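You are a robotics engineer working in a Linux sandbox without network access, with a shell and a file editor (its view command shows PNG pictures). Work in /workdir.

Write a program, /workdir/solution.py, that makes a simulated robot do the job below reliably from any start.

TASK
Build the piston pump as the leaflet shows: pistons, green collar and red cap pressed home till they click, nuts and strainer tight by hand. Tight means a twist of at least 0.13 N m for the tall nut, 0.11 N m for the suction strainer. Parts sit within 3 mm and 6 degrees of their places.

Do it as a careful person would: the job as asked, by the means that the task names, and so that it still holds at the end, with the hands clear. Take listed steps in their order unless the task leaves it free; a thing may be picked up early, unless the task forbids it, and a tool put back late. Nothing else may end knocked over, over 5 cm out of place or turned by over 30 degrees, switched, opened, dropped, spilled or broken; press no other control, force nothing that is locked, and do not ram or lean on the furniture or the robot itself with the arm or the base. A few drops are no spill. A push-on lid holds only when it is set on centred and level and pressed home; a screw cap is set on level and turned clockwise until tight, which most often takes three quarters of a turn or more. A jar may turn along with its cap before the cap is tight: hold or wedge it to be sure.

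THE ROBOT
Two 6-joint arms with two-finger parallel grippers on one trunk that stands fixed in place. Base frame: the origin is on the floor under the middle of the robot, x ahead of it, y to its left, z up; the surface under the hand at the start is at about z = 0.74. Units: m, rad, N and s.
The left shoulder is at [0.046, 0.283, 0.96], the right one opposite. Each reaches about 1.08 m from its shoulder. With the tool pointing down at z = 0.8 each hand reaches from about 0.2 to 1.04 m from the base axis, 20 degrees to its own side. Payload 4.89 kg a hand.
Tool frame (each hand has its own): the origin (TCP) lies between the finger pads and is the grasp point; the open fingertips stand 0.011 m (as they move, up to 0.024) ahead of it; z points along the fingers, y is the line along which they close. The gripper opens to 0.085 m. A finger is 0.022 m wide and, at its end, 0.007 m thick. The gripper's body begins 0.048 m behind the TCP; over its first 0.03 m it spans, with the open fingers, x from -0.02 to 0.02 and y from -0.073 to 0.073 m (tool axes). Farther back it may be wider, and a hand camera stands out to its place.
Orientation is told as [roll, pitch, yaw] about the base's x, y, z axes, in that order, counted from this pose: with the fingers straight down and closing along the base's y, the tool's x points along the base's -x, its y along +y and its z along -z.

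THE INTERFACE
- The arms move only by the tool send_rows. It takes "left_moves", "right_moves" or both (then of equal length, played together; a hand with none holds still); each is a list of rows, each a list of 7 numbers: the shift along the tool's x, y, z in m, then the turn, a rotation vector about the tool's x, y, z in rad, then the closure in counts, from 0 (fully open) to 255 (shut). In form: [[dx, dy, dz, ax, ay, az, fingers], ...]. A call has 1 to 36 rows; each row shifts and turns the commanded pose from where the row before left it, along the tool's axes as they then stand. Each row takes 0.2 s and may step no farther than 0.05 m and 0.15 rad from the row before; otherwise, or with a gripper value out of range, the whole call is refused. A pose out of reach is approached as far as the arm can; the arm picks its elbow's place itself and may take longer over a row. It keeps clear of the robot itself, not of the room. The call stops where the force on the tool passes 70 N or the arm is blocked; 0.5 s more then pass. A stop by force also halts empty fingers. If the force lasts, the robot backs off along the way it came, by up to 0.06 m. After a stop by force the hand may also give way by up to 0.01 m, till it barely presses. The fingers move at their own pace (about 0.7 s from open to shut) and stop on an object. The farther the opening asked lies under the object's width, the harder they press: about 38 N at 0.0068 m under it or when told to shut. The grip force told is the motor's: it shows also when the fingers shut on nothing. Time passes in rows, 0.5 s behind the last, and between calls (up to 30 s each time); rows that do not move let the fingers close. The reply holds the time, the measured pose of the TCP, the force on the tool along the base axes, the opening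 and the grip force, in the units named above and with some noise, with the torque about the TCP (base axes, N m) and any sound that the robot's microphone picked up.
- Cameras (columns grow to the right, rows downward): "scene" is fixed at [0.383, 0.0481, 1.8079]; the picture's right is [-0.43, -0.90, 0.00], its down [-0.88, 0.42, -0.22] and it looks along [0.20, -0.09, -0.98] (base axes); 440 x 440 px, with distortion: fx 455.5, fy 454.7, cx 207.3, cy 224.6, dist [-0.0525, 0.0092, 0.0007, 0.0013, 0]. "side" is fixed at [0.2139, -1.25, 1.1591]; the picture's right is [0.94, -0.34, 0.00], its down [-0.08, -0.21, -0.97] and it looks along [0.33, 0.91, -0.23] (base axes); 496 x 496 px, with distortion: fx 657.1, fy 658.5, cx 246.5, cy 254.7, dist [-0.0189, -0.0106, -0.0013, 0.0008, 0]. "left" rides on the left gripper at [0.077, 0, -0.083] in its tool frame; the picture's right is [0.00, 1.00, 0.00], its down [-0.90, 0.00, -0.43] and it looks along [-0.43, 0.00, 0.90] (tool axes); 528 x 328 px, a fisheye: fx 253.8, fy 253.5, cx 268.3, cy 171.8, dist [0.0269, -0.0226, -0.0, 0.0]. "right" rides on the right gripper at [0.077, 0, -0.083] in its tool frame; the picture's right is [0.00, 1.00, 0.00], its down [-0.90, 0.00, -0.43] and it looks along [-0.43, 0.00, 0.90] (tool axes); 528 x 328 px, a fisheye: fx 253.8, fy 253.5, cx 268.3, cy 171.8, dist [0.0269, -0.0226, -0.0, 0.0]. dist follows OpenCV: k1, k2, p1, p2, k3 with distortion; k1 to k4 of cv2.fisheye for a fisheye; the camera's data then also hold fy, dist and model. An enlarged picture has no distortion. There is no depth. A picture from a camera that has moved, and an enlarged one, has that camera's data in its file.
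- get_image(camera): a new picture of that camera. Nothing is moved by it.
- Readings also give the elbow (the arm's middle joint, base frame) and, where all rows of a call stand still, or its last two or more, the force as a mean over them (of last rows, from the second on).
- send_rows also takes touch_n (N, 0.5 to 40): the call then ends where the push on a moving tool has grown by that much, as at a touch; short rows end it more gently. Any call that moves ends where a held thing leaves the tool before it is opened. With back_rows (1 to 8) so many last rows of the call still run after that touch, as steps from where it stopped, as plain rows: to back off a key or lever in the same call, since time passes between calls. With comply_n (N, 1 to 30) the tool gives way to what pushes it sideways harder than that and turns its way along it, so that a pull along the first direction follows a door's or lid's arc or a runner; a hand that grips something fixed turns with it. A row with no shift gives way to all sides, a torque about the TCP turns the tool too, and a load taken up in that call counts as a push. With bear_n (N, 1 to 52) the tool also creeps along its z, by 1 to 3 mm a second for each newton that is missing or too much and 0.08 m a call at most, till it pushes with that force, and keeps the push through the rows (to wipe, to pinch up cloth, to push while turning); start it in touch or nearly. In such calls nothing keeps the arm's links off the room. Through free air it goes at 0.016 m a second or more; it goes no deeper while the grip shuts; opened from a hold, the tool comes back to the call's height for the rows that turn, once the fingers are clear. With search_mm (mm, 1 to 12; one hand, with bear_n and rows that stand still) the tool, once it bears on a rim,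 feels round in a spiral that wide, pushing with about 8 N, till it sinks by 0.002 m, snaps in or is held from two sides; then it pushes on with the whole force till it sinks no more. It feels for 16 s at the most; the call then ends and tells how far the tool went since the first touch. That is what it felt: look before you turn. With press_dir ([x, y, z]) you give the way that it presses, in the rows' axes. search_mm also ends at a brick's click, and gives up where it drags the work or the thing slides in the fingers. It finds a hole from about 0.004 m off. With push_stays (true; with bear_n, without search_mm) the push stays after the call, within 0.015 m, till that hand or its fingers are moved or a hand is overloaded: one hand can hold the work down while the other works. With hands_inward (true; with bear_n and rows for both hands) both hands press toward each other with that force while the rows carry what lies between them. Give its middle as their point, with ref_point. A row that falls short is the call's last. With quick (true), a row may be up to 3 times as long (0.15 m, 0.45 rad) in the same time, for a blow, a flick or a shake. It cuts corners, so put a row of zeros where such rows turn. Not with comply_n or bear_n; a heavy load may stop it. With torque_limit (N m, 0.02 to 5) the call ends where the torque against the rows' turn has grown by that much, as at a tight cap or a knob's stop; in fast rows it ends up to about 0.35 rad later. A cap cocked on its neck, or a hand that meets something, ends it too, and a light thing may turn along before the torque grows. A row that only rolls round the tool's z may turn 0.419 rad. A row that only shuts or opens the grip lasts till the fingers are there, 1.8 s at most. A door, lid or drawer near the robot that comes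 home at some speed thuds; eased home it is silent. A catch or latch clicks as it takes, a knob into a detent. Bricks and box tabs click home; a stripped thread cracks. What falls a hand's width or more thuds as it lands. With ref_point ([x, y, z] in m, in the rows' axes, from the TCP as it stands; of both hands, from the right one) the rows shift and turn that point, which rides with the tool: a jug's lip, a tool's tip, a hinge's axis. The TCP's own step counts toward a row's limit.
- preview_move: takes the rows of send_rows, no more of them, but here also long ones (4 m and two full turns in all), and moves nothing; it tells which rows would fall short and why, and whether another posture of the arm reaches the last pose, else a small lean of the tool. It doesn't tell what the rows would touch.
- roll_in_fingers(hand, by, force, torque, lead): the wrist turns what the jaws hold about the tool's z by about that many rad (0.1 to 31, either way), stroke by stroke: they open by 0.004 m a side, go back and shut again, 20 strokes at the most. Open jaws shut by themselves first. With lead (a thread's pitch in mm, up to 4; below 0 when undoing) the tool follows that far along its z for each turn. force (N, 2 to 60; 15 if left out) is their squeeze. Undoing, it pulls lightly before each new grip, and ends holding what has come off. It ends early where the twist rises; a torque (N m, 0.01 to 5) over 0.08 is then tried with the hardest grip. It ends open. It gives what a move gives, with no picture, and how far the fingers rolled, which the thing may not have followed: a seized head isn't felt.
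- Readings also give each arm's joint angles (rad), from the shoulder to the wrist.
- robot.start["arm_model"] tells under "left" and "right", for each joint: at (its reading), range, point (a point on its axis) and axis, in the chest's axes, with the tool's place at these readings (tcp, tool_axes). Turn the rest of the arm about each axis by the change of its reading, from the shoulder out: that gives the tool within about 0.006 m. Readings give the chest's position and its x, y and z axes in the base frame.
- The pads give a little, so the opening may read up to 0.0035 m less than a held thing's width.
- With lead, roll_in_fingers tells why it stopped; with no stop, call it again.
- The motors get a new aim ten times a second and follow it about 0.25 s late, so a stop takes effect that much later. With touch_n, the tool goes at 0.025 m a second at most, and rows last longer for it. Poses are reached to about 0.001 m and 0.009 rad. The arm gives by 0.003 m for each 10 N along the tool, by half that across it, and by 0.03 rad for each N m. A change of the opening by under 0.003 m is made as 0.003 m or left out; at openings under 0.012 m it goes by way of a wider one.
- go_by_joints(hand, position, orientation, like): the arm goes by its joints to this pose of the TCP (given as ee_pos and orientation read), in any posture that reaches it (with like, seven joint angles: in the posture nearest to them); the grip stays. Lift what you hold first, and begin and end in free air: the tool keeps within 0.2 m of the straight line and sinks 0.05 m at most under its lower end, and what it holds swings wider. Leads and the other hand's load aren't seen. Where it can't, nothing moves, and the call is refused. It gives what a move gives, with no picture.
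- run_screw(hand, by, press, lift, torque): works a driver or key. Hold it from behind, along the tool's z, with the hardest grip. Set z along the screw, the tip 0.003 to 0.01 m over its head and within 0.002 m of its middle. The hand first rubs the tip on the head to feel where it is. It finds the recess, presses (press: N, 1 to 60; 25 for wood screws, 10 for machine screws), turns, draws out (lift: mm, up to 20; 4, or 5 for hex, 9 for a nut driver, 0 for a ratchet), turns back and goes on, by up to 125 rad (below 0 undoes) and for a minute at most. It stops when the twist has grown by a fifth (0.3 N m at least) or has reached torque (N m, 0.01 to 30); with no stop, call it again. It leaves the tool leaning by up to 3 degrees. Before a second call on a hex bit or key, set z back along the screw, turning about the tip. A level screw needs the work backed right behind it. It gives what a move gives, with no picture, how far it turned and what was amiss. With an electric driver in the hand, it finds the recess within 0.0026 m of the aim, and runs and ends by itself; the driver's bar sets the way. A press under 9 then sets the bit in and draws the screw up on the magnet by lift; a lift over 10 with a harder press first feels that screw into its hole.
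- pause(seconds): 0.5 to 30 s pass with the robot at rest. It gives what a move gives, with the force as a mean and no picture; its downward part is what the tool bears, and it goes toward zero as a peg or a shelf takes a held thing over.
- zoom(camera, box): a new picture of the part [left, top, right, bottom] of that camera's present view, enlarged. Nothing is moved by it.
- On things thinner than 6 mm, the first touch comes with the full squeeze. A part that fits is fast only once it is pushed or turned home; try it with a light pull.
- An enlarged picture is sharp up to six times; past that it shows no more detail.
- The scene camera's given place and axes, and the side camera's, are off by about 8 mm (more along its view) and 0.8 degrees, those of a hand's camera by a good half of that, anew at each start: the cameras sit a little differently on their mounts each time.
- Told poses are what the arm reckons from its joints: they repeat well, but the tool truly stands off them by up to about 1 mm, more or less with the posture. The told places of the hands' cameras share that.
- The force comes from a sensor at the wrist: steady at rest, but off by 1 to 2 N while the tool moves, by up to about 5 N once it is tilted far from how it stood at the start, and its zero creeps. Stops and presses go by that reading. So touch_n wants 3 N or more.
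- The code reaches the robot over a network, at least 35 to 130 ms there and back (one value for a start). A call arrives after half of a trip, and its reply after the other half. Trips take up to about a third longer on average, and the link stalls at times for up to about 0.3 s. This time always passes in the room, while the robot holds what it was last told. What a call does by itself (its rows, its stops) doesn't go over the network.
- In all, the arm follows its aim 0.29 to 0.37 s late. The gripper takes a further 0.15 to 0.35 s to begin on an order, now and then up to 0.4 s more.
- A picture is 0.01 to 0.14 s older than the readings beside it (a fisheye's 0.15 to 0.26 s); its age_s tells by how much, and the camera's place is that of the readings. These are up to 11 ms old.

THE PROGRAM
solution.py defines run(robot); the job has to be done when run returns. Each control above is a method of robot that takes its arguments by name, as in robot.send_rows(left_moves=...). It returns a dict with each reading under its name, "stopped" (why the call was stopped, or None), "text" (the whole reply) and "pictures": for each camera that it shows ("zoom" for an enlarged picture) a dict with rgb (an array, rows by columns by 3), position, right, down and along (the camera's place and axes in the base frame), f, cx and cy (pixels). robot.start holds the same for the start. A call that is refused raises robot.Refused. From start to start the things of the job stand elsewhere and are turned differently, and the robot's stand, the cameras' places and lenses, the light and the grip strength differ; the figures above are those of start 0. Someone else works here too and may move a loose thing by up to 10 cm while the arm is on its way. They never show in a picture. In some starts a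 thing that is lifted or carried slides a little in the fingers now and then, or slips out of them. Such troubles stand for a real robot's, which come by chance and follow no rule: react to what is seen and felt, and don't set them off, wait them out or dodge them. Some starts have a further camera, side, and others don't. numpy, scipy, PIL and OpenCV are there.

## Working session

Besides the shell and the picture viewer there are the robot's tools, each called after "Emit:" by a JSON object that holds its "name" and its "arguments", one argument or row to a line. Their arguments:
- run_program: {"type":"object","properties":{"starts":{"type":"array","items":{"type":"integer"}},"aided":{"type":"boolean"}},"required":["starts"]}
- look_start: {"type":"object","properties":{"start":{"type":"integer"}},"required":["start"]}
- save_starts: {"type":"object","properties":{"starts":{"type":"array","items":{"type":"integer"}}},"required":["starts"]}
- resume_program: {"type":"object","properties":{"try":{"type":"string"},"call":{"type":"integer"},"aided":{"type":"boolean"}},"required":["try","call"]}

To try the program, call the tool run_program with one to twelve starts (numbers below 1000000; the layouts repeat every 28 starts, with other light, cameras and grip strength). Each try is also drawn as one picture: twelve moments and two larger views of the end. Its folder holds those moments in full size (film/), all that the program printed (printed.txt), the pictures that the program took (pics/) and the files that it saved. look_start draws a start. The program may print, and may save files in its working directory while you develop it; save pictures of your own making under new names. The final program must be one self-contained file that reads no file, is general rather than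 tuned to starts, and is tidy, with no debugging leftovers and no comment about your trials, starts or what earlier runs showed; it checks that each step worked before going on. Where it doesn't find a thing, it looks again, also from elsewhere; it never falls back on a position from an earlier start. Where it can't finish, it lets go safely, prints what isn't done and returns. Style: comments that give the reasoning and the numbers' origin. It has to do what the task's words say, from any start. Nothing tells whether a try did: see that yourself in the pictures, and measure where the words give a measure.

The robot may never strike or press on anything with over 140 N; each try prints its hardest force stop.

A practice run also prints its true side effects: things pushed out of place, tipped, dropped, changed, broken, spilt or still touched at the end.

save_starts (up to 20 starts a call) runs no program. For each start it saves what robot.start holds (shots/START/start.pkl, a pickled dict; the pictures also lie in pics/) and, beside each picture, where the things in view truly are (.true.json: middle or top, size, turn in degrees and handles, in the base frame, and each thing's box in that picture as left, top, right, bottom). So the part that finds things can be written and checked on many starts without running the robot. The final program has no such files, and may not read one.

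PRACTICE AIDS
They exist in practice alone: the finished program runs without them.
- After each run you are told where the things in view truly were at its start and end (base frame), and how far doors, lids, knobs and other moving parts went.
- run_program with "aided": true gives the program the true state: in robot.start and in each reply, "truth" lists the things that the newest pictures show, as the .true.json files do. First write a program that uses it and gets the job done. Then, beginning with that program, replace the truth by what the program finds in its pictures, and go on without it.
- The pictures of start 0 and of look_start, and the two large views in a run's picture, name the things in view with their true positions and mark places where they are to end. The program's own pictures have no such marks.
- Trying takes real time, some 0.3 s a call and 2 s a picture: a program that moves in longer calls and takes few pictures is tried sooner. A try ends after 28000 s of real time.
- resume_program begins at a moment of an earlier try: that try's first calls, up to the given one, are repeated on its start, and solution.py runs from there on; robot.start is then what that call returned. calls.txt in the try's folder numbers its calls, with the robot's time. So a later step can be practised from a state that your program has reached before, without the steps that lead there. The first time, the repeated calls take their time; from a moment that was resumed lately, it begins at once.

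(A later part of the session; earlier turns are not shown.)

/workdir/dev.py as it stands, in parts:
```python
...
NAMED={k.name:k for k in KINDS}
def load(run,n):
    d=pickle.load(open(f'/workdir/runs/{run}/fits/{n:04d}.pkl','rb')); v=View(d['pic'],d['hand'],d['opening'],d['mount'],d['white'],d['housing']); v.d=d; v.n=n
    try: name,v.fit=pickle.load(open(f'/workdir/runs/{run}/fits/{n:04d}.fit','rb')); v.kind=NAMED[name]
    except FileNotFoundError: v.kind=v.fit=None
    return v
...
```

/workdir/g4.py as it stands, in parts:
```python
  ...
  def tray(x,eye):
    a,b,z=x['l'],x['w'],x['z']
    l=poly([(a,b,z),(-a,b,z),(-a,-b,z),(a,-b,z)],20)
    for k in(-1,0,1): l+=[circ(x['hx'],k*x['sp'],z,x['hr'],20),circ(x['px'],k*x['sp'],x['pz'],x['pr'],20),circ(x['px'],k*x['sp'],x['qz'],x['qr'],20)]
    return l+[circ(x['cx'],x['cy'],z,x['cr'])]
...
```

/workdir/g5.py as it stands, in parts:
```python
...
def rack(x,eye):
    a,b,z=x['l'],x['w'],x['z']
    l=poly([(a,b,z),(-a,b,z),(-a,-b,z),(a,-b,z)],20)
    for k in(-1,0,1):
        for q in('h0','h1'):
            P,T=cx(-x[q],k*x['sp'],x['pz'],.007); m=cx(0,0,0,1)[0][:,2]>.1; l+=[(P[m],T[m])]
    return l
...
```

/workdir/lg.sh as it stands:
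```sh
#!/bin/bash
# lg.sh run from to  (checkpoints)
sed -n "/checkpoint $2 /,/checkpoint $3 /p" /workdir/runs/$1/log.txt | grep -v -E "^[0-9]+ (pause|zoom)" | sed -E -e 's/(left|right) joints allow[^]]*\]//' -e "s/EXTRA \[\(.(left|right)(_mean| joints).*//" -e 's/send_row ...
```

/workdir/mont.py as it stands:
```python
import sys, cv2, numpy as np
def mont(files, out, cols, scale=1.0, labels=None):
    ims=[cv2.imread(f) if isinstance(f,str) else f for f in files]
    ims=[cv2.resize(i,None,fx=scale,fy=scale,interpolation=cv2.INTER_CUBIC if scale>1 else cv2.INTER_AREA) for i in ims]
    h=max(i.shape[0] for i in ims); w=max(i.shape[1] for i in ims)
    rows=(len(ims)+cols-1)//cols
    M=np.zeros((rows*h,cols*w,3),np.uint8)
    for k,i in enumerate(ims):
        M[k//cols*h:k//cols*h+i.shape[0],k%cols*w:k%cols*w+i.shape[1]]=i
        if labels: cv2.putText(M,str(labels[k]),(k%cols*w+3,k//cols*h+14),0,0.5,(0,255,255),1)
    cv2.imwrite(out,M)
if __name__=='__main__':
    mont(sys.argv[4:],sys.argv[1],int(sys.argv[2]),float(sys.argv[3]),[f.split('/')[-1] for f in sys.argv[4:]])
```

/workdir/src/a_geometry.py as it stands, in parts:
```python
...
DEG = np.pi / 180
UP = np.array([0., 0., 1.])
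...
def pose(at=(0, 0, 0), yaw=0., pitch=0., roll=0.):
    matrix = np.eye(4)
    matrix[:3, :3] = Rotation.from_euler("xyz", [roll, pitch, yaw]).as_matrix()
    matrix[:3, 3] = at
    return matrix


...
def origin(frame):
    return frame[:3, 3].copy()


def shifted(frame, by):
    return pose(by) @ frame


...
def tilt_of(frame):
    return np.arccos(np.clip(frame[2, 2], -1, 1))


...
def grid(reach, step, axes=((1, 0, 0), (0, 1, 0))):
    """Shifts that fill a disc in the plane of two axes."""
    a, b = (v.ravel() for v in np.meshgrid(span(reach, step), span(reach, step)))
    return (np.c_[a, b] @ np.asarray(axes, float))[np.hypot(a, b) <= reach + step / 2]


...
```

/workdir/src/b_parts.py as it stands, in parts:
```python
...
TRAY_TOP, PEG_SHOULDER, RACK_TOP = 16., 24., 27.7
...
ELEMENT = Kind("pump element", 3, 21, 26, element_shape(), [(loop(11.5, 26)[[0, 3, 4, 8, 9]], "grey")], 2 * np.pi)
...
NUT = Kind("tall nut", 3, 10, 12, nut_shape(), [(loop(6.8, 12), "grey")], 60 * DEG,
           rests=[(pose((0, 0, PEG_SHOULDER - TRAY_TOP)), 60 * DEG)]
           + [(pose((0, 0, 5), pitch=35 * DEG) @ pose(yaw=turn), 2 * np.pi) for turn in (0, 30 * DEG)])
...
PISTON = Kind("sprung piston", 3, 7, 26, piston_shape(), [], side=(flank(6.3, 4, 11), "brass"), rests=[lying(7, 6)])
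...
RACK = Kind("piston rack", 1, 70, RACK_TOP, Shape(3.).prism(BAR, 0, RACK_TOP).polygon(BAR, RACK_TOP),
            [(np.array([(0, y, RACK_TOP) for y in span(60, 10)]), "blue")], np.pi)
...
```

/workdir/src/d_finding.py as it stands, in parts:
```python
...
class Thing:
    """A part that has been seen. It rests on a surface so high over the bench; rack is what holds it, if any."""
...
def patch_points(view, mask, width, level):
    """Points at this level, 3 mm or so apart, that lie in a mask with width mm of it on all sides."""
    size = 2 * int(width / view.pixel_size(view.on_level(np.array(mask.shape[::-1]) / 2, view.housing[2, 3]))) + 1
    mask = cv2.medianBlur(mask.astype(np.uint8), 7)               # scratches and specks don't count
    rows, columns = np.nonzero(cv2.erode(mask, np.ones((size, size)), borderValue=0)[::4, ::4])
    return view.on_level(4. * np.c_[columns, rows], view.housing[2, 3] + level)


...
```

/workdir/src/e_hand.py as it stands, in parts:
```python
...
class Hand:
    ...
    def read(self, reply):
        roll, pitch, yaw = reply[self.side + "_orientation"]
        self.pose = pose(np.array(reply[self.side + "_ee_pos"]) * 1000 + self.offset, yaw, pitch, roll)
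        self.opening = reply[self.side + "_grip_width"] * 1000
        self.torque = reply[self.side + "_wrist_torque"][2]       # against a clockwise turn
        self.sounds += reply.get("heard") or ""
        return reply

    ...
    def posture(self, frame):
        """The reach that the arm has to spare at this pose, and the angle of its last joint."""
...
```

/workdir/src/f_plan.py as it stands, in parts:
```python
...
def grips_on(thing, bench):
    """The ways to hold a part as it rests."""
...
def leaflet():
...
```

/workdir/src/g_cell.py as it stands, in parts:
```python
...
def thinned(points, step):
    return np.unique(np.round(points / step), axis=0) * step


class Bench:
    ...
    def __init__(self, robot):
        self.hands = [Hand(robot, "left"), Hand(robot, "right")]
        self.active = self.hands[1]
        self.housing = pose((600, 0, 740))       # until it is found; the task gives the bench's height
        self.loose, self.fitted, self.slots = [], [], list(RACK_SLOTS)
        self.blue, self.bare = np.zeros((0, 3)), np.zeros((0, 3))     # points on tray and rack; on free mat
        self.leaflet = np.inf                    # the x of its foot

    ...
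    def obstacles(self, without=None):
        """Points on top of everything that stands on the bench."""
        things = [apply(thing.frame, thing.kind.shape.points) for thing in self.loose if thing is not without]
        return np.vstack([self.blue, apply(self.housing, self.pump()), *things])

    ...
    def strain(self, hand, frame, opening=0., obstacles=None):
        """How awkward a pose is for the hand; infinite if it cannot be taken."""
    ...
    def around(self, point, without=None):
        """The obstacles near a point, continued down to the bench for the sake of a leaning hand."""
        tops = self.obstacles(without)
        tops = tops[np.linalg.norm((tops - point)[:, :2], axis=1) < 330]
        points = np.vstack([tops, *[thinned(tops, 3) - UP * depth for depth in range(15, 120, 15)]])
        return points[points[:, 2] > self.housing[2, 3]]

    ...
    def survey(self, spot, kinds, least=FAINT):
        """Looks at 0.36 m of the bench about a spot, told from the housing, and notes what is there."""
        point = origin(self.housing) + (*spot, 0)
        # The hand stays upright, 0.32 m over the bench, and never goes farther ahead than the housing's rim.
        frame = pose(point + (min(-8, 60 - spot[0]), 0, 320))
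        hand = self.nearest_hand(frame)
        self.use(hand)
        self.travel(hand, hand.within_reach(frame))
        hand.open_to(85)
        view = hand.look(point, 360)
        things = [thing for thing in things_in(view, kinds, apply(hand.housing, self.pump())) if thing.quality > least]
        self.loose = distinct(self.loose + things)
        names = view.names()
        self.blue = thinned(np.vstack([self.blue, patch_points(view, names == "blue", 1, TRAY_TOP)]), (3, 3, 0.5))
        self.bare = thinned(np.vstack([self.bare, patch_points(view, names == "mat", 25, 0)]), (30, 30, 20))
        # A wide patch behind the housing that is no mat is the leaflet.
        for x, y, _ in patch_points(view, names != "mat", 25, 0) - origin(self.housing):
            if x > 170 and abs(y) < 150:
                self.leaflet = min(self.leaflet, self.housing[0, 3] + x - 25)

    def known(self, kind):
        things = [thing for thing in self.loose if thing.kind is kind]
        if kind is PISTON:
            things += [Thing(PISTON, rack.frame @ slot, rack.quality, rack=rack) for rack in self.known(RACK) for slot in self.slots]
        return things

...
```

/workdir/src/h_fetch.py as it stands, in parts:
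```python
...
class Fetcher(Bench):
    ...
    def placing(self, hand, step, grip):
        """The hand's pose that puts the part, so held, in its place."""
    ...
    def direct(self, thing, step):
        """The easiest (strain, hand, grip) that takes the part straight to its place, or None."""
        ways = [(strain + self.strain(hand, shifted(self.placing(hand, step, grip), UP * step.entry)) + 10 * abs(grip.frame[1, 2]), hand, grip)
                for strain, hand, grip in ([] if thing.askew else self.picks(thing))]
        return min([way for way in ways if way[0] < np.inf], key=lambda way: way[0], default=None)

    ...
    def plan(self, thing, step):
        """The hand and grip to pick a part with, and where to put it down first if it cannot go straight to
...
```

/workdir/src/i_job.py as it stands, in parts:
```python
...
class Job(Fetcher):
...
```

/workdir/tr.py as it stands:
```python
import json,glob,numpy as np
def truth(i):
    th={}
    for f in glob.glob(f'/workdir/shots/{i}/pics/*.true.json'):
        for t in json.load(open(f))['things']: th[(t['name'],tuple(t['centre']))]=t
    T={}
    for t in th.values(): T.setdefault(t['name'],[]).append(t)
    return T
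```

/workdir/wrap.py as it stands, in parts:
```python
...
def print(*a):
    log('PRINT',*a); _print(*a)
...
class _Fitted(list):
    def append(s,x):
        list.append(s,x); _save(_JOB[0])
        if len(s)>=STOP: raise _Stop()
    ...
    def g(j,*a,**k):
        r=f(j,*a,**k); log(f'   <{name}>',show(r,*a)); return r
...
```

```bash
cd /workdir && cat > t17.py <<'E'
from dev import *
from tr import truth
import sys
class R:
    Refused=Exception
    def __init__(s,i): s.start=pickle.load(open(f'shots/{i}/start.pkl','rb'))
for i in range(28):
    T=truth(i); j=Job(R(i)); t0=time.time()
    P=np.array([p['centre'] for p in T.get('sprung piston',[])])*1e3
    hs=[k for k in T if 'housing' in k]
    if hs: H=np.array(T[hs[0]][0]['centre'])*1e3
    elif len(P)==3: H=P.mean(0)-(102,234,0)
    else: print(i,'no housing',len(P)); continue
    j.housing=pose((H[0],H[1],740)); j.leaflet=H[0]+195
    for h in j.hands: h.housing=j.housing
    j.loose=[Thing(RACK,j.housing@pose((109,234,0)))]
    j.blue=np.vstack([grid(70,3)+H*[1,1,0]+(20,-215,756),np.array([(x,y,0) for x in range(90,125,3) for y in range(164,305,3)])+H*[1,1,0]+UP*756])
    j.bare=np.array([(x,y,0) for x in range(-200,180,30) for y in range(-600,550,30)])+origin(j.housing)
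    for n,ts in T.items():
        if n in NAMED and n!='sprung piston':
            k=NAMED[n]
            for t in ts:
                c=np.array(t['centre'])*1e3; tilt=0 if k is ELEMENT else t['tilt']; tilt=min(tilt,180-tilt)
                f=pose(c,t['yaw']*DEG,tilt*DEG)@pose(-k.middle)
                j.loose.append(Thing(k,f,level=16*(t['foot_top_z'][0]>.75)))
    out=[]
    for st in leaflet():
        th=j.known(st.kind)
        if th:
            t=max(th,key=lambda t:-(j.direct(t,st) or [99])[0]); h,g,r=j.plan(t,st)
            if h is None: out.append(f'{st.kind.name}:NONE{np.round(t.middle-origin(j.housing))}')
            else:
                room=j.room(t.frame@g.frame,g.width+8,j.around(t.middle,t.rack or t))
                out.append(h.side[0]+(f'({st.kind.name[-6:]} room {room:.0f})' if room<3 and st.kind is not NUT else '')+(f'({st.kind.name[-6:]} tilt {tilt_of(t.frame)/DEG:.0f} {np.round(t.middle-origin(j.housing))[:2]}->{np.round(origin(r)-origin(j.housing))[:2]} lean {tilt_of(r@g.frame)/DEG:.0f})' if r is not None else '')); j.active=h
            if t.rack: j.slots=[s for s in j.slots if not np.allclose(t.rack.frame@s,t.frame)]
            else: j.loose.remove(t)
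        else: out.append('-')
        j.fitted.append(st)
    print(i,np.round(H[:2]),' '.join(out),f'{time.time()-t0:.0f}s')
E
python3 t17.py
```

```text
0 [633. -14.] l l l l sprung piston:NONE[102. 188.  17.] sprung piston:NONE[102. 234.  17.] sprung piston:NONE[102. 280.  17.] r r - r r r(r tube room 2) r r r r - - 2s
1 [ 633. -214.] r r r r sprung piston:NONE[102. 188.  17.] sprung piston:NONE[102. 234.  17.] sprung piston:NONE[102. 280.  17.] r r - r r r r r r r - - 2s
2 [ 583. -164.] r r r r sprung piston:NONE[102. 188.  17.] sprung piston:NONE[102. 234.  17.] sprung piston:NONE[102. 280.  17.] r r - r r r r r r r(ll nut tilt 35 [ -15. -167.]->[ -80. -150.] lean 35) - - 2s
3 [ 533. -114.] r r r r sprung piston:NONE[102. 188.  17.] sprung piston:NONE[102. 234.  17.] sprung piston:NONE[102. 280.  17.] r r - r r r r r r r - - 2s
4 [583. -64.] r r r r sprung piston:NONE[102. 188.  17.] sprung piston:NONE[102. 234.  17.] sprung piston:NONE[102. 280.  17.] r r - r r r r r r r(ll nut tilt 34 [ -45. -263.]->[ -80. -270.] lean 34) - - 2s
5 [ 583. -114.] r r r r sprung piston:NONE[102. 188.  17.] sprung piston:NONE[102. 234.  17.] sprung piston:NONE[102. 280.  17.] r r - r r r r r r r - - 2s
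6 [ 733. -214.] r r r r sprung piston:NONE[102. 188.  17.] sprung piston:NONE[102. 234.  17.] sprung piston:NONE[102. 280.  17.] r r - r r r r r r r - - 2s
7 [ 683. -114.] r r r r sprung piston:NONE[102. 188.  17.] sprung piston:NONE[102. 234.  17.] sprung piston:NONE[102. 280.  17.] r r - r r r r r r r - - 2s
8 [583. -64.] r r r r sprung piston:NONE[102. 188.  17.] sprung piston:NONE[102. 234.  17.] sprung piston:NONE[102. 280.  17.] r r - r r r r r r r - - 2s
9 [683. -64.] r r r l sprung piston:NONE[102. 188.  17.] sprung piston:NONE[102. 234.  17.] sprung piston:NONE[102. 280.  17.] l l - l r transfer tube:NONE[196. -43.  15.] r r r r - - 2s
10 [ 583. -214.] r r r r sprung piston:NONE[102. 188.  17.] sprung piston:NONE[102. 234.  17.] sprung piston:NONE[102. 280.  17.] r r - r r r(r tube room 0) r r r r - - 2s
11 [533. -64.] r r r r sprung piston:NONE[102. 188.  17.] sprung piston:NONE[102. 234.  17.] sprung piston:NONE[102. 280.  17.] r r - r r r(r tube tilt 90 [-116.   70.]->[-140.  120.] lean 62) r r r r - - 2s
12 [ 633. -114.] r r r r sprung piston:NONE[102. 188.  17.] sprung piston:NONE[102. 234.  17.] sprung piston:NONE[102. 280.  17.] r r - r r r r r r r(ll nut tilt 36 [ -42. -178.]->[ -80. -150.] lean 36) - - 2s
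13 [533. -64.] r r r r sprung piston:NONE[102. 188.  17.] sprung piston:NONE[102. 234.  17.] sprung piston:NONE[102. 280.  17.] r r - r r r r r r r - - 2s
14 [533. -14.] r r r r sprung piston:NONE[102. 188.  17.] sprung piston:NONE[102. 234.  17.] sprung piston:NONE[102. 280.  17.] r r - r r r r r r r - - 2s
15 [ 633. -114.] r r r r sprung piston:NONE[102. 188.  17.] sprung piston:NONE[102. 234.  17.] sprung piston:NONE[102. 280.  17.] r r - r r r r r r r - - 2s
16 [683. -64.] r r r r sprung piston:NONE[102. 188.  17.] sprung piston:NONE[102. 234.  17.] sprung piston:NONE[102. 280.  17.] r r - r r r r r r r - - 2s
17 [ 533. -164.] r r r r sprung piston:NONE[102. 188.  17.] sprung piston:NONE[102. 234.  17.] sprung piston:NONE[102. 280.  17.] r r - r r r r r r r - - 2s
18 [683. -64.] r r r l sprung piston:NONE[102. 188.  17.] sprung piston:NONE[102. 234.  17.] sprung piston:NONE[102. 280.  17.] l l - l l r r r r r(ll nut tilt 34 [ -24. -202.]->[ -80. -150.] lean 34) - - 2s
19 [ 633. -164.] r r r r sprung piston:NONE[102. 188.  17.] sprung piston:NONE[102. 234.  17.] sprung piston:NONE[102. 280.  17.] r r - r r r r r r r(ll nut tilt 38 [ -45. -167.]->[-110. -240.] lean 38) - - 2s
20 [683. -14.] r r r r sprung piston:NONE[102. 188.  17.] sprung piston:NONE[102. 234.  17.] sprung piston:NONE[102. 280.  17.] l l - l l r r r r r - - 2s
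21 [683. -14.] l l l l sprung piston:NONE[102. 188.  17.] sprung piston:NONE[102. 234.  17.] sprung piston:NONE[102. 280.  17.] r r - r r transfer tube:NONE[ 254. -203.   15.] r r r r - - 2s
22 [783.  36.] l l l l sprung piston:NONE[102. 188.  17.] sprung piston:NONE[102. 234.  17.] sprung piston:NONE[102. 280.  17.] r l - l l r r r(ll nut tilt 0 [  30. -190.]->[ -80. -150.] lean 0) r r - - 2s
23 [ 733. -214.] r r r r sprung piston:NONE[102. 188.  17.] sprung piston:NONE[102. 234.  17.] sprung piston:NONE[102. 280.  17.] r r - r r r r r r r - - 2s
24 [583. -64.] r r r r sprung piston:NONE[102. 188.  17.] sprung piston:NONE[102. 234.  17.] sprung piston:NONE[102. 280.  17.] r l - l r r r r r r(ll nut tilt 34 [ -15. -170.]->[ -80. -150.] lean 34) - - 2s
25 [483. -64.] r r r r sprung piston:NONE[102. 188.  17.] sprung piston:NONE[102. 234.  17.] sprung piston:NONE[102. 280.  17.] r r - r r r r r r r(ll nut tilt 33 [ -27. -232.]->[ -80. -270.] lean 33) - - 2s
26 [ 633. -114.] r r r r sprung piston:NONE[102. 188.  17.] sprung piston:NONE[102. 234.  17.] sprung piston:NONE[102. 280.  17.] r r - r r r r r r r - - 2s
27 [ 683. -214.] r r r r sprung piston:NONE[102. 188.  17.] sprung piston:NONE[102. 234.  17.] sprung piston:NONE[102. 280.  17.] r r - r r r r r r r - - 2s
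```

```bash
cd /workdir && python3 - <<'E'
def sub(path, old, new, count=1):
    s=open(path).read(); assert old in s, (path, old[:60]); open(path,'w').write(s.replace(old,new,count))
sub('src/g_cell.py','''        self.blue = thinned(np.vstack([self.blue, patch_points(view, names == "blue", 1, TRAY_TOP)]), (3, 3, 0.5))
''','''        self.tray = thinned(np.vstack([self.tray, patch_points(view, names == "blue", 1, TRAY_TOP)]), (3, 3, 0.5))
        for rack in self.known(RACK):            # it is as blue as the tray
            self.tray = self.tray[np.linalg.norm(self.tray - rack.middle, axis=1) > 110]
''')
sub('src/g_cell.py','self.blue, self.bare = np.zeros((0, 3)), np.zeros((0, 3))     # points on tray and rack; on free mat','self.tray, self.bare = np.zeros((0, 3)), np.zeros((0, 3))     # points on the nuts\' tray; on free mat')
sub('src/g_cell.py','[self.blue, apply','[self.tray, apply')
sub('t17.py',"j.blue=np.vstack([grid(70,3)+H*[1,1,0]+(20,-215,756),np.array([(x,y,0) for x in range(90,125,3) for y in range(164,305,3)])+H*[1,1,0]+UP*756])","j.tray=grid(70,3)+H*[1,1,0]+(20,-215,756)")
E
python3 t17.py | cut -c1-200; python3 mont.py v/a.png 4 0.95 shots/{9,21,22,6}/pics/*scene.png
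```

```text
0 [633. -14.] l l l l l l l r r - r r r(r tube room 2) r r r r - - 2s
1 [ 633. -214.] r r r r r r r r r - r r r r r r r - - 2s
2 [ 583. -164.] r r r r r r r r r - r r r r r r r(ll nut tilt 35 [ -15. -167.]->[ -80. -150.] lean 35) - - 2s
3 [ 533. -114.] r r r r r r r r r - r r r r r r r - - 2s
4 [583. -64.] r r r r r r r r r - r r r r r r r(ll nut tilt 34 [ -45. -263.]->[ -80. -270.] lean 34) - - 2s
5 [ 583. -114.] r r r r r r r r r - r r r r r r r - - 2s
6 [ 733. -214.] r r r r r r r r r - r r r r r r r - - 2s
7 [ 683. -114.] r r r r r r l r r - r r r r r r r - - 2s
8 [583. -64.] r r r r r r r r r - r r r r r r r - - 2s
9 [683. -64.] r r r l l l l l l - l r transfer tube:NONE[196. -43.  15.] r r r r - - 2s
10 [ 583. -214.] r r r r r r r r r - r r r(r tube room 0) r r r r - - 2s
11 [533. -64.] r r r r r r r r r - r r r(r tube tilt 90 [-116.   70.]->[-140.  120.] lean 62) r r r r - - 2s
12 [ 633. -114.] r r r r r r r r r - r r r r r r r(ll nut tilt 36 [ -42. -178.]->[ -80. -150.] lean 36) - - 2s
13 [533. -64.] r r r r r r r r r - r r r r r r r - - 2s
14 [533. -14.] r r r r r r l r r - r r r r r r r - - 2s
15 [ 633. -114.] r r r r r r r r r - r r r r r r r - - 2s
16 [683. -64.] r r r r r r l r r - r r r r r r r - - 2s
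17 [ 533. -164.] r r r r r r r r r - r r r r r r r - - 2s
18 [683. -64.] r r r l l l l l l - l l r r r r r(ll nut tilt 34 [ -24. -202.]->[ -80. -150.] lean 34) - - 2s
19 [ 633. -164.] r r r r r r r r r - r r r r r r r(ll nut tilt 38 [ -45. -167.]->[-110. -240.] lean 38) - - 2s
20 [683. -14.] r r r r l l l l l - l l r r r r r - - 2s
21 [683. -14.] l l l l l l l r r - r r transfer tube:NONE[ 254. -203.   15.] r r r r - - 2s
22 [783.  36.] l l l l l l l r l - l l r r r(ll nut tilt 0 [  30. -190.]->[ -80. -150.] lean 0) r r - - 3s
23 [ 733. -214.] r r r r r r r r r - r r r r r r r - - 2s
24 [583. -64.] r r r r r r r r l - l r r r r r r(ll nut tilt 34 [ -15. -170.]->[ -80. -150.] lean 34) - - 2s
25 [483. -64.] r r r r r r r r r - r r r r r r r(ll nut tilt 33 [ -27. -232.]->[ -80. -270.] lean 33) - - 2s
26 [ 633. -114.] r r r r r r r r r - r r r r r r r - - 2s
27 [ 683. -214.] r r r r r r r r r - r r r r r r r - - 2s
```

View /workdir/v/a.png

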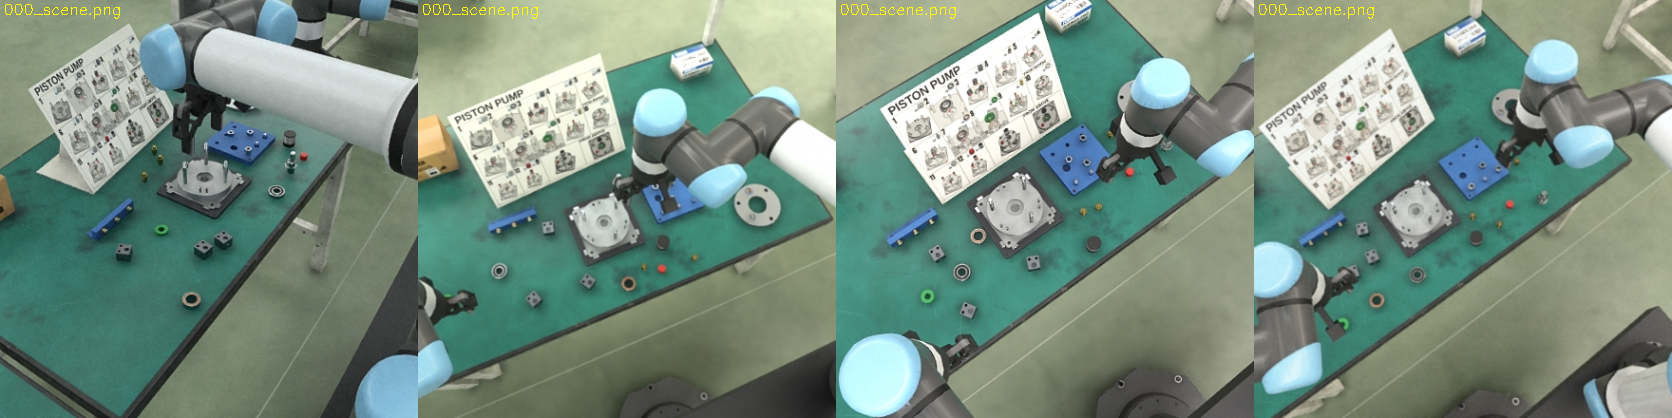

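Emit:
{"name": "run_program", "arguments": {
  "starts": [11,22]
}}

```text
start 11: the program ran to its end; ended at 428 s after 263 calls; force stops 0; side effects: none; picture: runs/021_start11/film.png
truly, at the start (base frame, m): main bearing middle [0.653, -0.077, 0.746], turned 103.0 degrees; camshaft middle [0.349, -0.098, 0.772], turned 97.0 degrees; cam bearing middle [0.591, 0.072, 0.747], turned 80.0 degrees; pump element middle [0.553, 0.145, 0.753], turned 173.0 degrees; transfer tube middle [0.417, 0.006, 0.747], turned -101.0 degrees; pump element middle [0.437, 0.068, 0.753], turned -169.0 degrees; transfer tube middle [0.368, -0.208, 0.755], turned 165.0 degrees; pump element middle [0.56, 0.269, 0.753], turned -145.0 degrees; transfer tube middle [0.453, -0.465, 0.755], turned 83.0 degrees; collector ring middle [0.601, -0.447, 0.755], turned -110.0 degrees; sprung piston middle [0.635, 0.216, 0.758], turned -90.0 degrees; tall nut middle [0.569, -0.247, 0.762], turned -70.0 degrees; sprung piston middle [0.635, 0.17, 0.758], turned -90.0 degrees; tall nut middle [0.55, -0.291, 0.762], turned -105.0 degrees; sprung piston middle [0.635, 0.124, 0.758], turned -90.0 degrees; tall nut middle [0.503, -0.328, 0.77], turned -90.0 degrees
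truly, at the end (base frame, m): main bearing middle [0.535, -0.065, 0.773], turned 103.0 degrees; camshaft middle [0.349, -0.098, 0.772], turned 97.0 degrees; cam bearing middle [0.591, 0.072, 0.747], turned 80.0 degrees; pump element middle [0.51, -0.02, 0.787], turned -45.0 degrees; transfer tube middle [0.417, 0.006, 0.747], turned -101.0 degrees; pump element middle [0.587, -0.065, 0.787], turned 174.0 degrees; transfer tube middle [0.368, -0.208, 0.755], turned 165.0 degrees; pump element middle [0.51, -0.109, 0.787], turned 55.0 degrees; transfer tube middle [0.453, -0.465, 0.755], turned 83.0 degrees; collector ring middle [0.601, -0.447, 0.755], turned -110.0 degrees; sprung piston middle [0.572, -0.065, 0.788], turned -90.0 degrees; tall nut middle [0.569, -0.247, 0.762], turned -70.0 degrees; sprung piston middle [0.635, 0.17, 0.758], turned -90.0 degrees; tall nut middle [0.55, -0.291, 0.762], turned -105.0 degrees; sprung piston middle [0.635, 0.124, 0.758], turned -90.0 degrees; tall nut middle [0.503, -0.328, 0.77], turned -90.0 degrees
Attempt 1: the fingers have no way to get at the sprung piston.
Attempt 2: the fingers have no way to get at the sprung piston.
Attempt 3: the fingers have no way to get at the sprung piston.
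Attempt 4: the fingers have no way to get at the sprung piston.
Attempt 5: the fingers have no way to get at the sprung piston.
Attempt 6: the fingers have no way to get at the sprung piston.
Attempt 7: the fingers have no way to get at the sprung piston.
Given up: the fingers have no way to get at the sprung piston.
Not done: sprung piston, sprung piston, camshaft, cam bearing, green collar, transfer tube, transfer tube, transfer tube, collector ring, tall nut, tall nut, tall nut, red cap, suction strainer.
fitted 5 calls 263 real 461

start 22: the program ran to its end; ended at 316 s after 206 calls; force stops 0; side effects: none; picture: runs/021_start22/film.png
truly, at the start (base frame, m): main bearing middle [0.73, 0.231, 0.746], turned 31.0 degrees; camshaft middle [0.698, -0.389, 0.772], turned -172.0 degrees; cam bearing middle [0.782, 0.148, 0.747], turned 77.0 degrees; pump element middle [0.647, 0.078, 0.753], turned 155.0 degrees; transfer tube middle [0.668, -0.138, 0.755], turned 74.0 degrees; pump element middle [0.643, 0.268, 0.753], turned -146.0 degrees; transfer tube middle [0.68, -0.1, 0.755], turned 168.0 degrees; pump element middle [0.803, 0.255, 0.753], turned 179.0 degrees; transfer tube middle [0.811, -0.292, 0.755], turned 102.0 degrees; collector ring middle [0.847, -0.433, 0.755], turned -103.0 degrees; sprung piston middle [0.885, 0.316, 0.758], turned -90.0 degrees; tall nut middle [0.813, -0.154, 0.762], turned -129.0 degrees; sprung piston middle [0.885, 0.27, 0.758], turned -90.0 degrees; tall nut middle [0.841, -0.222, 0.762], turned -97.0 degrees; sprung piston middle [0.885, 0.224, 0.758], turned -90.0 degrees; tall nut middle [0.779, -0.186, 0.762], turned -63.0 degrees
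truly, at the end (base frame, m): main bearing middle [0.785, 0.035, 0.773], turned 31.0 degrees; camshaft middle [0.698, -0.389, 0.772], turned -172.0 degrees; cam bearing middle [0.782, 0.148, 0.747], turned 77.0 degrees; pump element middle [0.76, -0.009, 0.787], turned 56.0 degrees; transfer tube middle [0.668, -0.138, 0.755], turned 74.0 degrees; pump element middle [0.76, 0.079, 0.787], turned -50.0 degrees; transfer tube middle [0.68, -0.1, 0.755], turned 168.0 degrees; pump element middle [0.836, 0.035, 0.787], turned 175.0 degrees; transfer tube middle [0.811, -0.292, 0.755], turned 102.0 degrees; collector ring middle [0.847, -0.433, 0.755], turned -103.0 degrees; sprung piston middle [0.885, 0.316, 0.758], turned -90.0 degrees; tall nut middle [0.813, -0.154, 0.762], turned -129.0 degrees; sprung piston middle [0.885, 0.27, 0.758], turned -90.0 degrees; tall nut middle [0.841, -0.222, 0.762], turned -97.0 degrees; sprung piston middle [0.885, 0.224, 0.758], turned -90.0 degrees; tall nut middle [0.779, -0.186, 0.762], turned -63.0 degrees
Attempt 1: the fingers have no way to get at the sprung piston.
Attempt 2: the fingers have no way to get at the sprung piston.
Attempt 3: the fingers have no way to get at the sprung piston.
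Attempt 4: the fingers have no way to get at the sprung piston.
Attempt 5: the fingers have no way to get at the sprung piston.
Attempt 6: the fingers have no way to get at the sprung piston.
Attempt 7: the fingers have no way to get at the sprung piston.
Given up: the fingers have no way to get at the sprung piston.
Not done: sprung piston, sprung piston, sprung piston, camshaft, cam bearing, green collar, transfer tube, transfer tube, transfer tube, collector ring, tall nut, tall nut, tall nut, red cap, suction strainer.
fitted 4 calls 206 real 341
```

```bash
cd /workdir && cat >> dev.py <<'E'
import io
def job_at(run,k):
    class R:
        Refused=Exception
        start=pickle.load(open('/workdir/shots/0/start.pkl','rb'))
    j=Job(R()); steps=leaflet()
    class U(pickle.Unpickler):
        def persistent_load(s,p):
            if p[0]=='kind': return NAMED[p[1]]
            if p[0]=='step': return steps[p[1]]
            if p[0]=='hand': return j.hands[p[1]]
            o=object.__new__(globals()[p[0]]); o.__dict__.update(p[1]); return o
    st=U(io.BytesIO(pickle.load(open(f'/workdir/runs/{run}/state{k:02d}.pkl','rb'))['blob'])).load()
    j.fitted=steps[:st['fitted']]; j.__dict__.update(st['rest'])
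    for h,d in zip(j.hands,st['hands']): h.__dict__.update(d)
    return j,steps
E
python3 - <<'E'
exec(open('dev.py').read())
for run,k in(('021_start11',5),('021_start22',4)):
    j,steps=job_at(run,k); print(run,j.leaflet-j.housing[0,3],len(j.tray),len(j.bare),[(t.kind.name,np.round(t.middle-origin(j.housing))) for t in j.loose if t.kind is RACK])
    for t in j.known(PISTON):
        for h in j.hands:
            g=grips_on(t,740)[1]; f=t.frame@g.frame
            print(h.side,np.round(h.posture(f),2),round(j.room(f,22,j.around(t.middle,t.rack)),1),j.strain(h,f),j.strain(h,shifted(j.placing(h,steps[k],g),UP*14)),h.posture(j.placing(h,steps[k],g)))
E
W=260 ./lg.sh 021_start11 4 5 | sed -E -e 's/EXTRA.*//' ; grep stock runs/021*/log.txt
```

```text
021_start11 185.95661238153912 0 512 [('piston rack', array([108., 235.,  14.]))]
left [364.51   0.29] 17.2 0.1478639049632628 1.9945462282566322 (np.float64(196.15739931183543), np.float64(2.731077925725403))
right [198.81  -0.64] 17.2 0.32260672599453194 1.5050897295524206 (np.float64(336.1256264765153), np.float64(1.755251204328657))
left [387.51   0.21] 63.2 0.1080573597215388 1.9945462282566322 (np.float64(196.15739931183543), np.float64(2.731077925725403))
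right [163.25  -0.69] 63.2 0.3465967594586343 1.5050897295524206 (np.float64(336.1256264765153), np.float64(1.755251204328657))
left [407.42   0.13] 74.5 0.06590208356139338 1.9945462282566322 (np.float64(196.15739931183543), np.float64(2.731077925725403))
right [126.61  -0.74] 74.5 0.36864566262559867 1.5050897295524206 (np.float64(336.1256264765153), np.float64(1.755251204328657))
021_start22 144.6990774463352 0 391 [('piston rack', array([107., 235.,  14.]))]
left [165.93   0.08] 53.9 0.04068653815722621 0.16693353055420526 (np.float64(139.83837010363072), np.float64(0.33214541216231863))
right [-51.16  -0.56] 53.9 inf 0.3210797554860796 (np.float64(102.48793669762347), np.float64(-0.4158513396938649))
left [176.63   0.02] 59.0 0.011038798292189358 0.16693353055420526 (np.float64(139.83837010363072), np.float64(0.33214541216231863))
right [-82.31  -0.6 ] 59.0 inf 0.3210797554860796 (np.float64(102.48793669762347), np.float64(-0.4158513396938649))
left [184.6   -0.04] 59.0 0.020526284385594673 0.16693353055420526 (np.float64(139.83837010363072), np.float64(0.33214541216231863))
right [-114.58   -0.64] 59.0 inf 0.3210797554860796 (np.float64(102.48793669762347), np.float64(-0.4158513396938649))
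==== checkpoint 4 call 183 real 339s
184 right=8 c=255 | t316 at[-26.2 0.4 167.7 0.3 0.2 -0.3] err[-0.1 0.4 -0.] F[0.2 -0.5 0.7] Tq[0.07 -0.01 -0.04] w0.0 f25.7 
185 right=1 c=0 | t318 at[-26.1 0.4 167.7 0.3 0.2 -0.2] err[0. 0.2 -0.] F[0.2 -0.3 0.9] Tq[0.06 -0.02 -0.03] w84.8 f0.1 
 housing moved [0.04 0.18 0.]
 <plan> ('sprung piston', None, None, None)
188 right=10 c=0 | t322 at[110.1 234.4 180.6 0.3 0.3 -0.3] err[-0.2 0.9 -0.9] F[0.1 -0.3 0.] Tq[0.05 -0.01 0.] w84.8 f0.0 
 fit@190 piston rack scan 0.82 q 0.93 in housing [107.2 235.5 -0. 0. -0. -0.] in hand [-2.5 2.2 -180.9 -0.3 -0.2 0.2]
 <plan> ('sprung piston', 'right', array([2.86, -16.68, -12.52]), None)
191 right=1 c=189 | t325 at[110.2 234.1 180.9 0.3 0.2 -0.2] err[-0. 0.3 -0.3] F[0.1 -0.4 0.2] Tq[0.05 -0.01 -0.02] w22.1 f0.1 
192 right=7 c=189 | t327 at[72.7 289.1 50.4 3. -16.6 -12.3] err[-0.4 0.3 -0.3] F[-0.4 0.1 0.8] Tq[0.06 -0.05 -0.01] w22.1 f0.1 
193 right=1 c=189 | t328 at[72.8 289. 50.6 3. -16.6 -12.3] err[-0.3 0.2 -0.1] F[-0.6 0.1 0.9] Tq[0.08 -0.08 0.01] w22.1 f0.2 
194 right=6 touch_n=5.0 c=189 | t330 at[78.1 285.3 34.2 3.1 -16.7 -12.8] err[-0. -0.2 -0.5] F[-0.4 0.4 1.2] Tq[-0.01 -0.03 0.01] w22.1 f0.1 
195 right=1 c=255 | t331 at[78.1 285.2 34.2 3.1 -16.7 -12.8] err[-0. -0.3 -0.5] F[-0.5 -0.4 1.1] Tq[0.02 -0.03 0.02] w13.7 f30.7 
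196 right=6 touch_n=10 c=255 | t333 at[61.6 285.5 33.7 3.1 -16.7 -12.8] err[0.5 0.1 -0.1] F[-0.2 -1. 0.5] Tq[0.2 -0.04 0.04] w13.7 f30.7 
 <grasp> ('sprung piston', array([3.28, 0.09, -19.66, 138.11, 71.4 , 139.66]))
197 right=17 c=255 | t338 at[-1.5 4.3 91.1 3.2 -13.8 -12.9] err[0.5 0.5 0.3] F[0.3 0. 0.5] Tq[0.04 0.01 -0.01] w13.7 f30.3 
 fit@199 sprung piston scan 0.41 q 0.45 in housing [4.6 0.9 75.4 -10.9 88.8 -11.2] in hand [2. 0. -17.1 135.6 72.3 137.]
 <measure> [3.28 0.09 -19.66 138.11 71.4 139.66]
200 right=1 c=255 | t340 at[-2.1 4.2 67. 3.1 -13.7 -12.9] err[-0.1 0.4 1.2] F[-1.8 -1.5 4.5] Tq[0.09 -0.06 0.04] w13.7 f30.8 
201 right=1 c=255 | t341 at[-2.1 4.1 67. 3.1 -13.8 -12.9] err[-0.1 0.3 1.2] F[-0.9 -0.9 3.8] Tq[0.13 -0.1 0.04] w13.7 f30.6 
202 right=1 c=255 | t342 at[-2.1 4. 66.9 3.1 -13.7 -12.4] err[-0.1 0.2 1.1] F[-2.4 -2.2 6.5] Tq[0.09 -0.05 0.06] w13.7 f31.0 
203 right=12 touch_n=7 c=255 | t343 at[0.5 4.5 66.8 3. -13.9 -12.3] err[-14.5 0.8 1.] F[1. -0.1 3.9] Tq[0.1 -0.08 0.03] w13.7 f30.9 || stopped in row 4: TOUCH 
204 right=8 bear_n=9 search_mm=3.5 press_dir=[-0.97 -0. 0.25] c=255 | t347 at[15.7 3.7 66.6 3.1 -11.4 -12.5] err[15.2 -0.9 -0.2] F[-3.5 0.6 0.6] Tq[-0.01 -0.04 0.01] w13.7 f30.6 || the right tool went since the first touch: [0.0124, -0.001, 0.0] / stopped in r
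 <insert> ('sprung piston', np.float64(-0.7))
205 right=1 c=192 | t349 at[16.1 3.7 67.4 3.3 -11.6 -12.4] err[0.4 0. 0.8] F[-4.9 -2.4 2.7] Tq[0.18 -0.16 0.17] w20.4 f0.0 
206 right=1 c=192 | t350 at[12.9 7.6 83.5 3.1 -11.5 -12.5] err[0.8 0.3 0.] F[-0.2 -0.3 0.5] Tq[0.11 -0.04 0.02] w20.8 f0.0 
207 right=4 c=192 | t351 at[5.2 0.3 85.1 0. -5.3 -0.1] err[-0.7 0.3 0.] F[0.2 -0.2 0.4] Tq[0.05 0. -0.02] w20.8 f0.1 
208 right=1 c=255 | t353 at[5.3 0.2 85. 0. -5.3 -0.] err[-0.2 0. -0.1] F[0.3 -0.3 0.] Tq[0.04 0.02 -0.03] w0.0 f25.3 
209 right=7 touch_n=5.0 c=255 | t355 at[5.5 0.4 66.8 0. -5.3 -0.] err[-0.4 0.4 -0.3] F[0.7 -0.1 0.4] Tq[0.01 0.09 -0.01] w0.0 f25.2 
210 right=13 touch_n=25 c=255 | t358 at[11.7 0.3 67.7 0.1 -4.3 -0.] err[-13.7 0.3 0.6] F[-2.5 -1. 1.4] Tq[0.01 -0.05 -0.02] w0.0 f21.3 || heard: snap / stopped in row 11: TOUCH 
211 right=1 c=255 | t359 at[7.2 -0.4 66.4 0.2 -5.9 -0.1] err[1.3 -0.4 -0.7] F[0.2 -0.1 0.5] Tq[0.05 0.02 0.01] w0.0 f24.6 
 <tamp> ('sprung piston', -1.8, 'snap')
==== checkpoint 5 call 211 real 408s
runs/021_start11/log.txt:stock [('cam bearing', 0.98, array([ 56., 136.,   7.]), 0), ('red cap', 0.97, array([-109., -286.,    9.]), 0), ('main bearing', 0.96, array([119., -12.,   6.]), 0), ('collector ring', 0.96, array([  63., -380.,   16.]), 0), ('piston rack', 0.96, array([108., 235.,  14.]), 0), ('green collar', 0.93, array([-118.,  221.,    4.]), 0), ('tall nut', 0.9, array([  32., -181.,   23.]), 0), ('pump element', 0.88, array([ 25., 335.,  13.]), 0), ('pump element', 0.88, array([ 18., 210.,  13.]), 0), ('tall nut', 0.87, array([  13., -225.,   23.]), 0), ('pump element', 0.87, array([-98., 133.,  13.]), 0), ('tall nut', 0.86, array([ -31., -258.,   23.]), 0), ('suction strainer', 0.85, array([-115., -119.,   20.]), 0), ('transfer tube', 0.77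, array([ -86., -398.,   16.]), 0), ('camshaft', 0.76, array([-188.,  -33.,   33.]), 0), ('transfer tube', 0.73, array([-170., -141.,   16.]), 0), ('transfer tube', 0.57, array([-121.,   73.,    9.]), 90)] leaflet 183.14546969039873
runs/021_start22/log.txt:stock [('piston rack', 0.96, array([108., 235.,  14.]), 0), ('cam bearing', 0.96, array([ -2., 114.,   7.]), 0), ('red cap', 0.96, array([ -86., -298.,    9.]), 0), ('green collar', 0.95, array([-55., 295.,   4.]), 0), ('main bearing', 0.94, array([-55., 196.,   6.]), 0), ('collector ring', 0.93, array([  62., -464.,   16.]), 0), ('pump element', 0.88, array([-142.,  234.,   13.]), 0), ('suction strainer', 0.88, array([-186.,  -99.,   20.]), 0), ('pump element', 0.87, array([-138.,   43.,   13.]), 0), ('tall nut', 0.85, array([  -5., -218.,   23.]), 0), ('tall nut', 0.84, array([  30., -186.,   23.]), 0), ('tall nut', 0.83, array([  57., -254.,   23.]), 0), ('pump element', 0.83, array([ 17., 220.,  13.]), 0), ('transfer tube', 0.75, array([-104., -132.,   16.]), 0), ('transfer tube', 0.71, array([  25., -324.,   16.]), 0), ('camshaft', 0.7, array([ -84., -421.,   33.]), 0), ('transfer tube', 0.65, array([-116., -170.,   16.]), 0)] leaflet 145.0027156680685
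```

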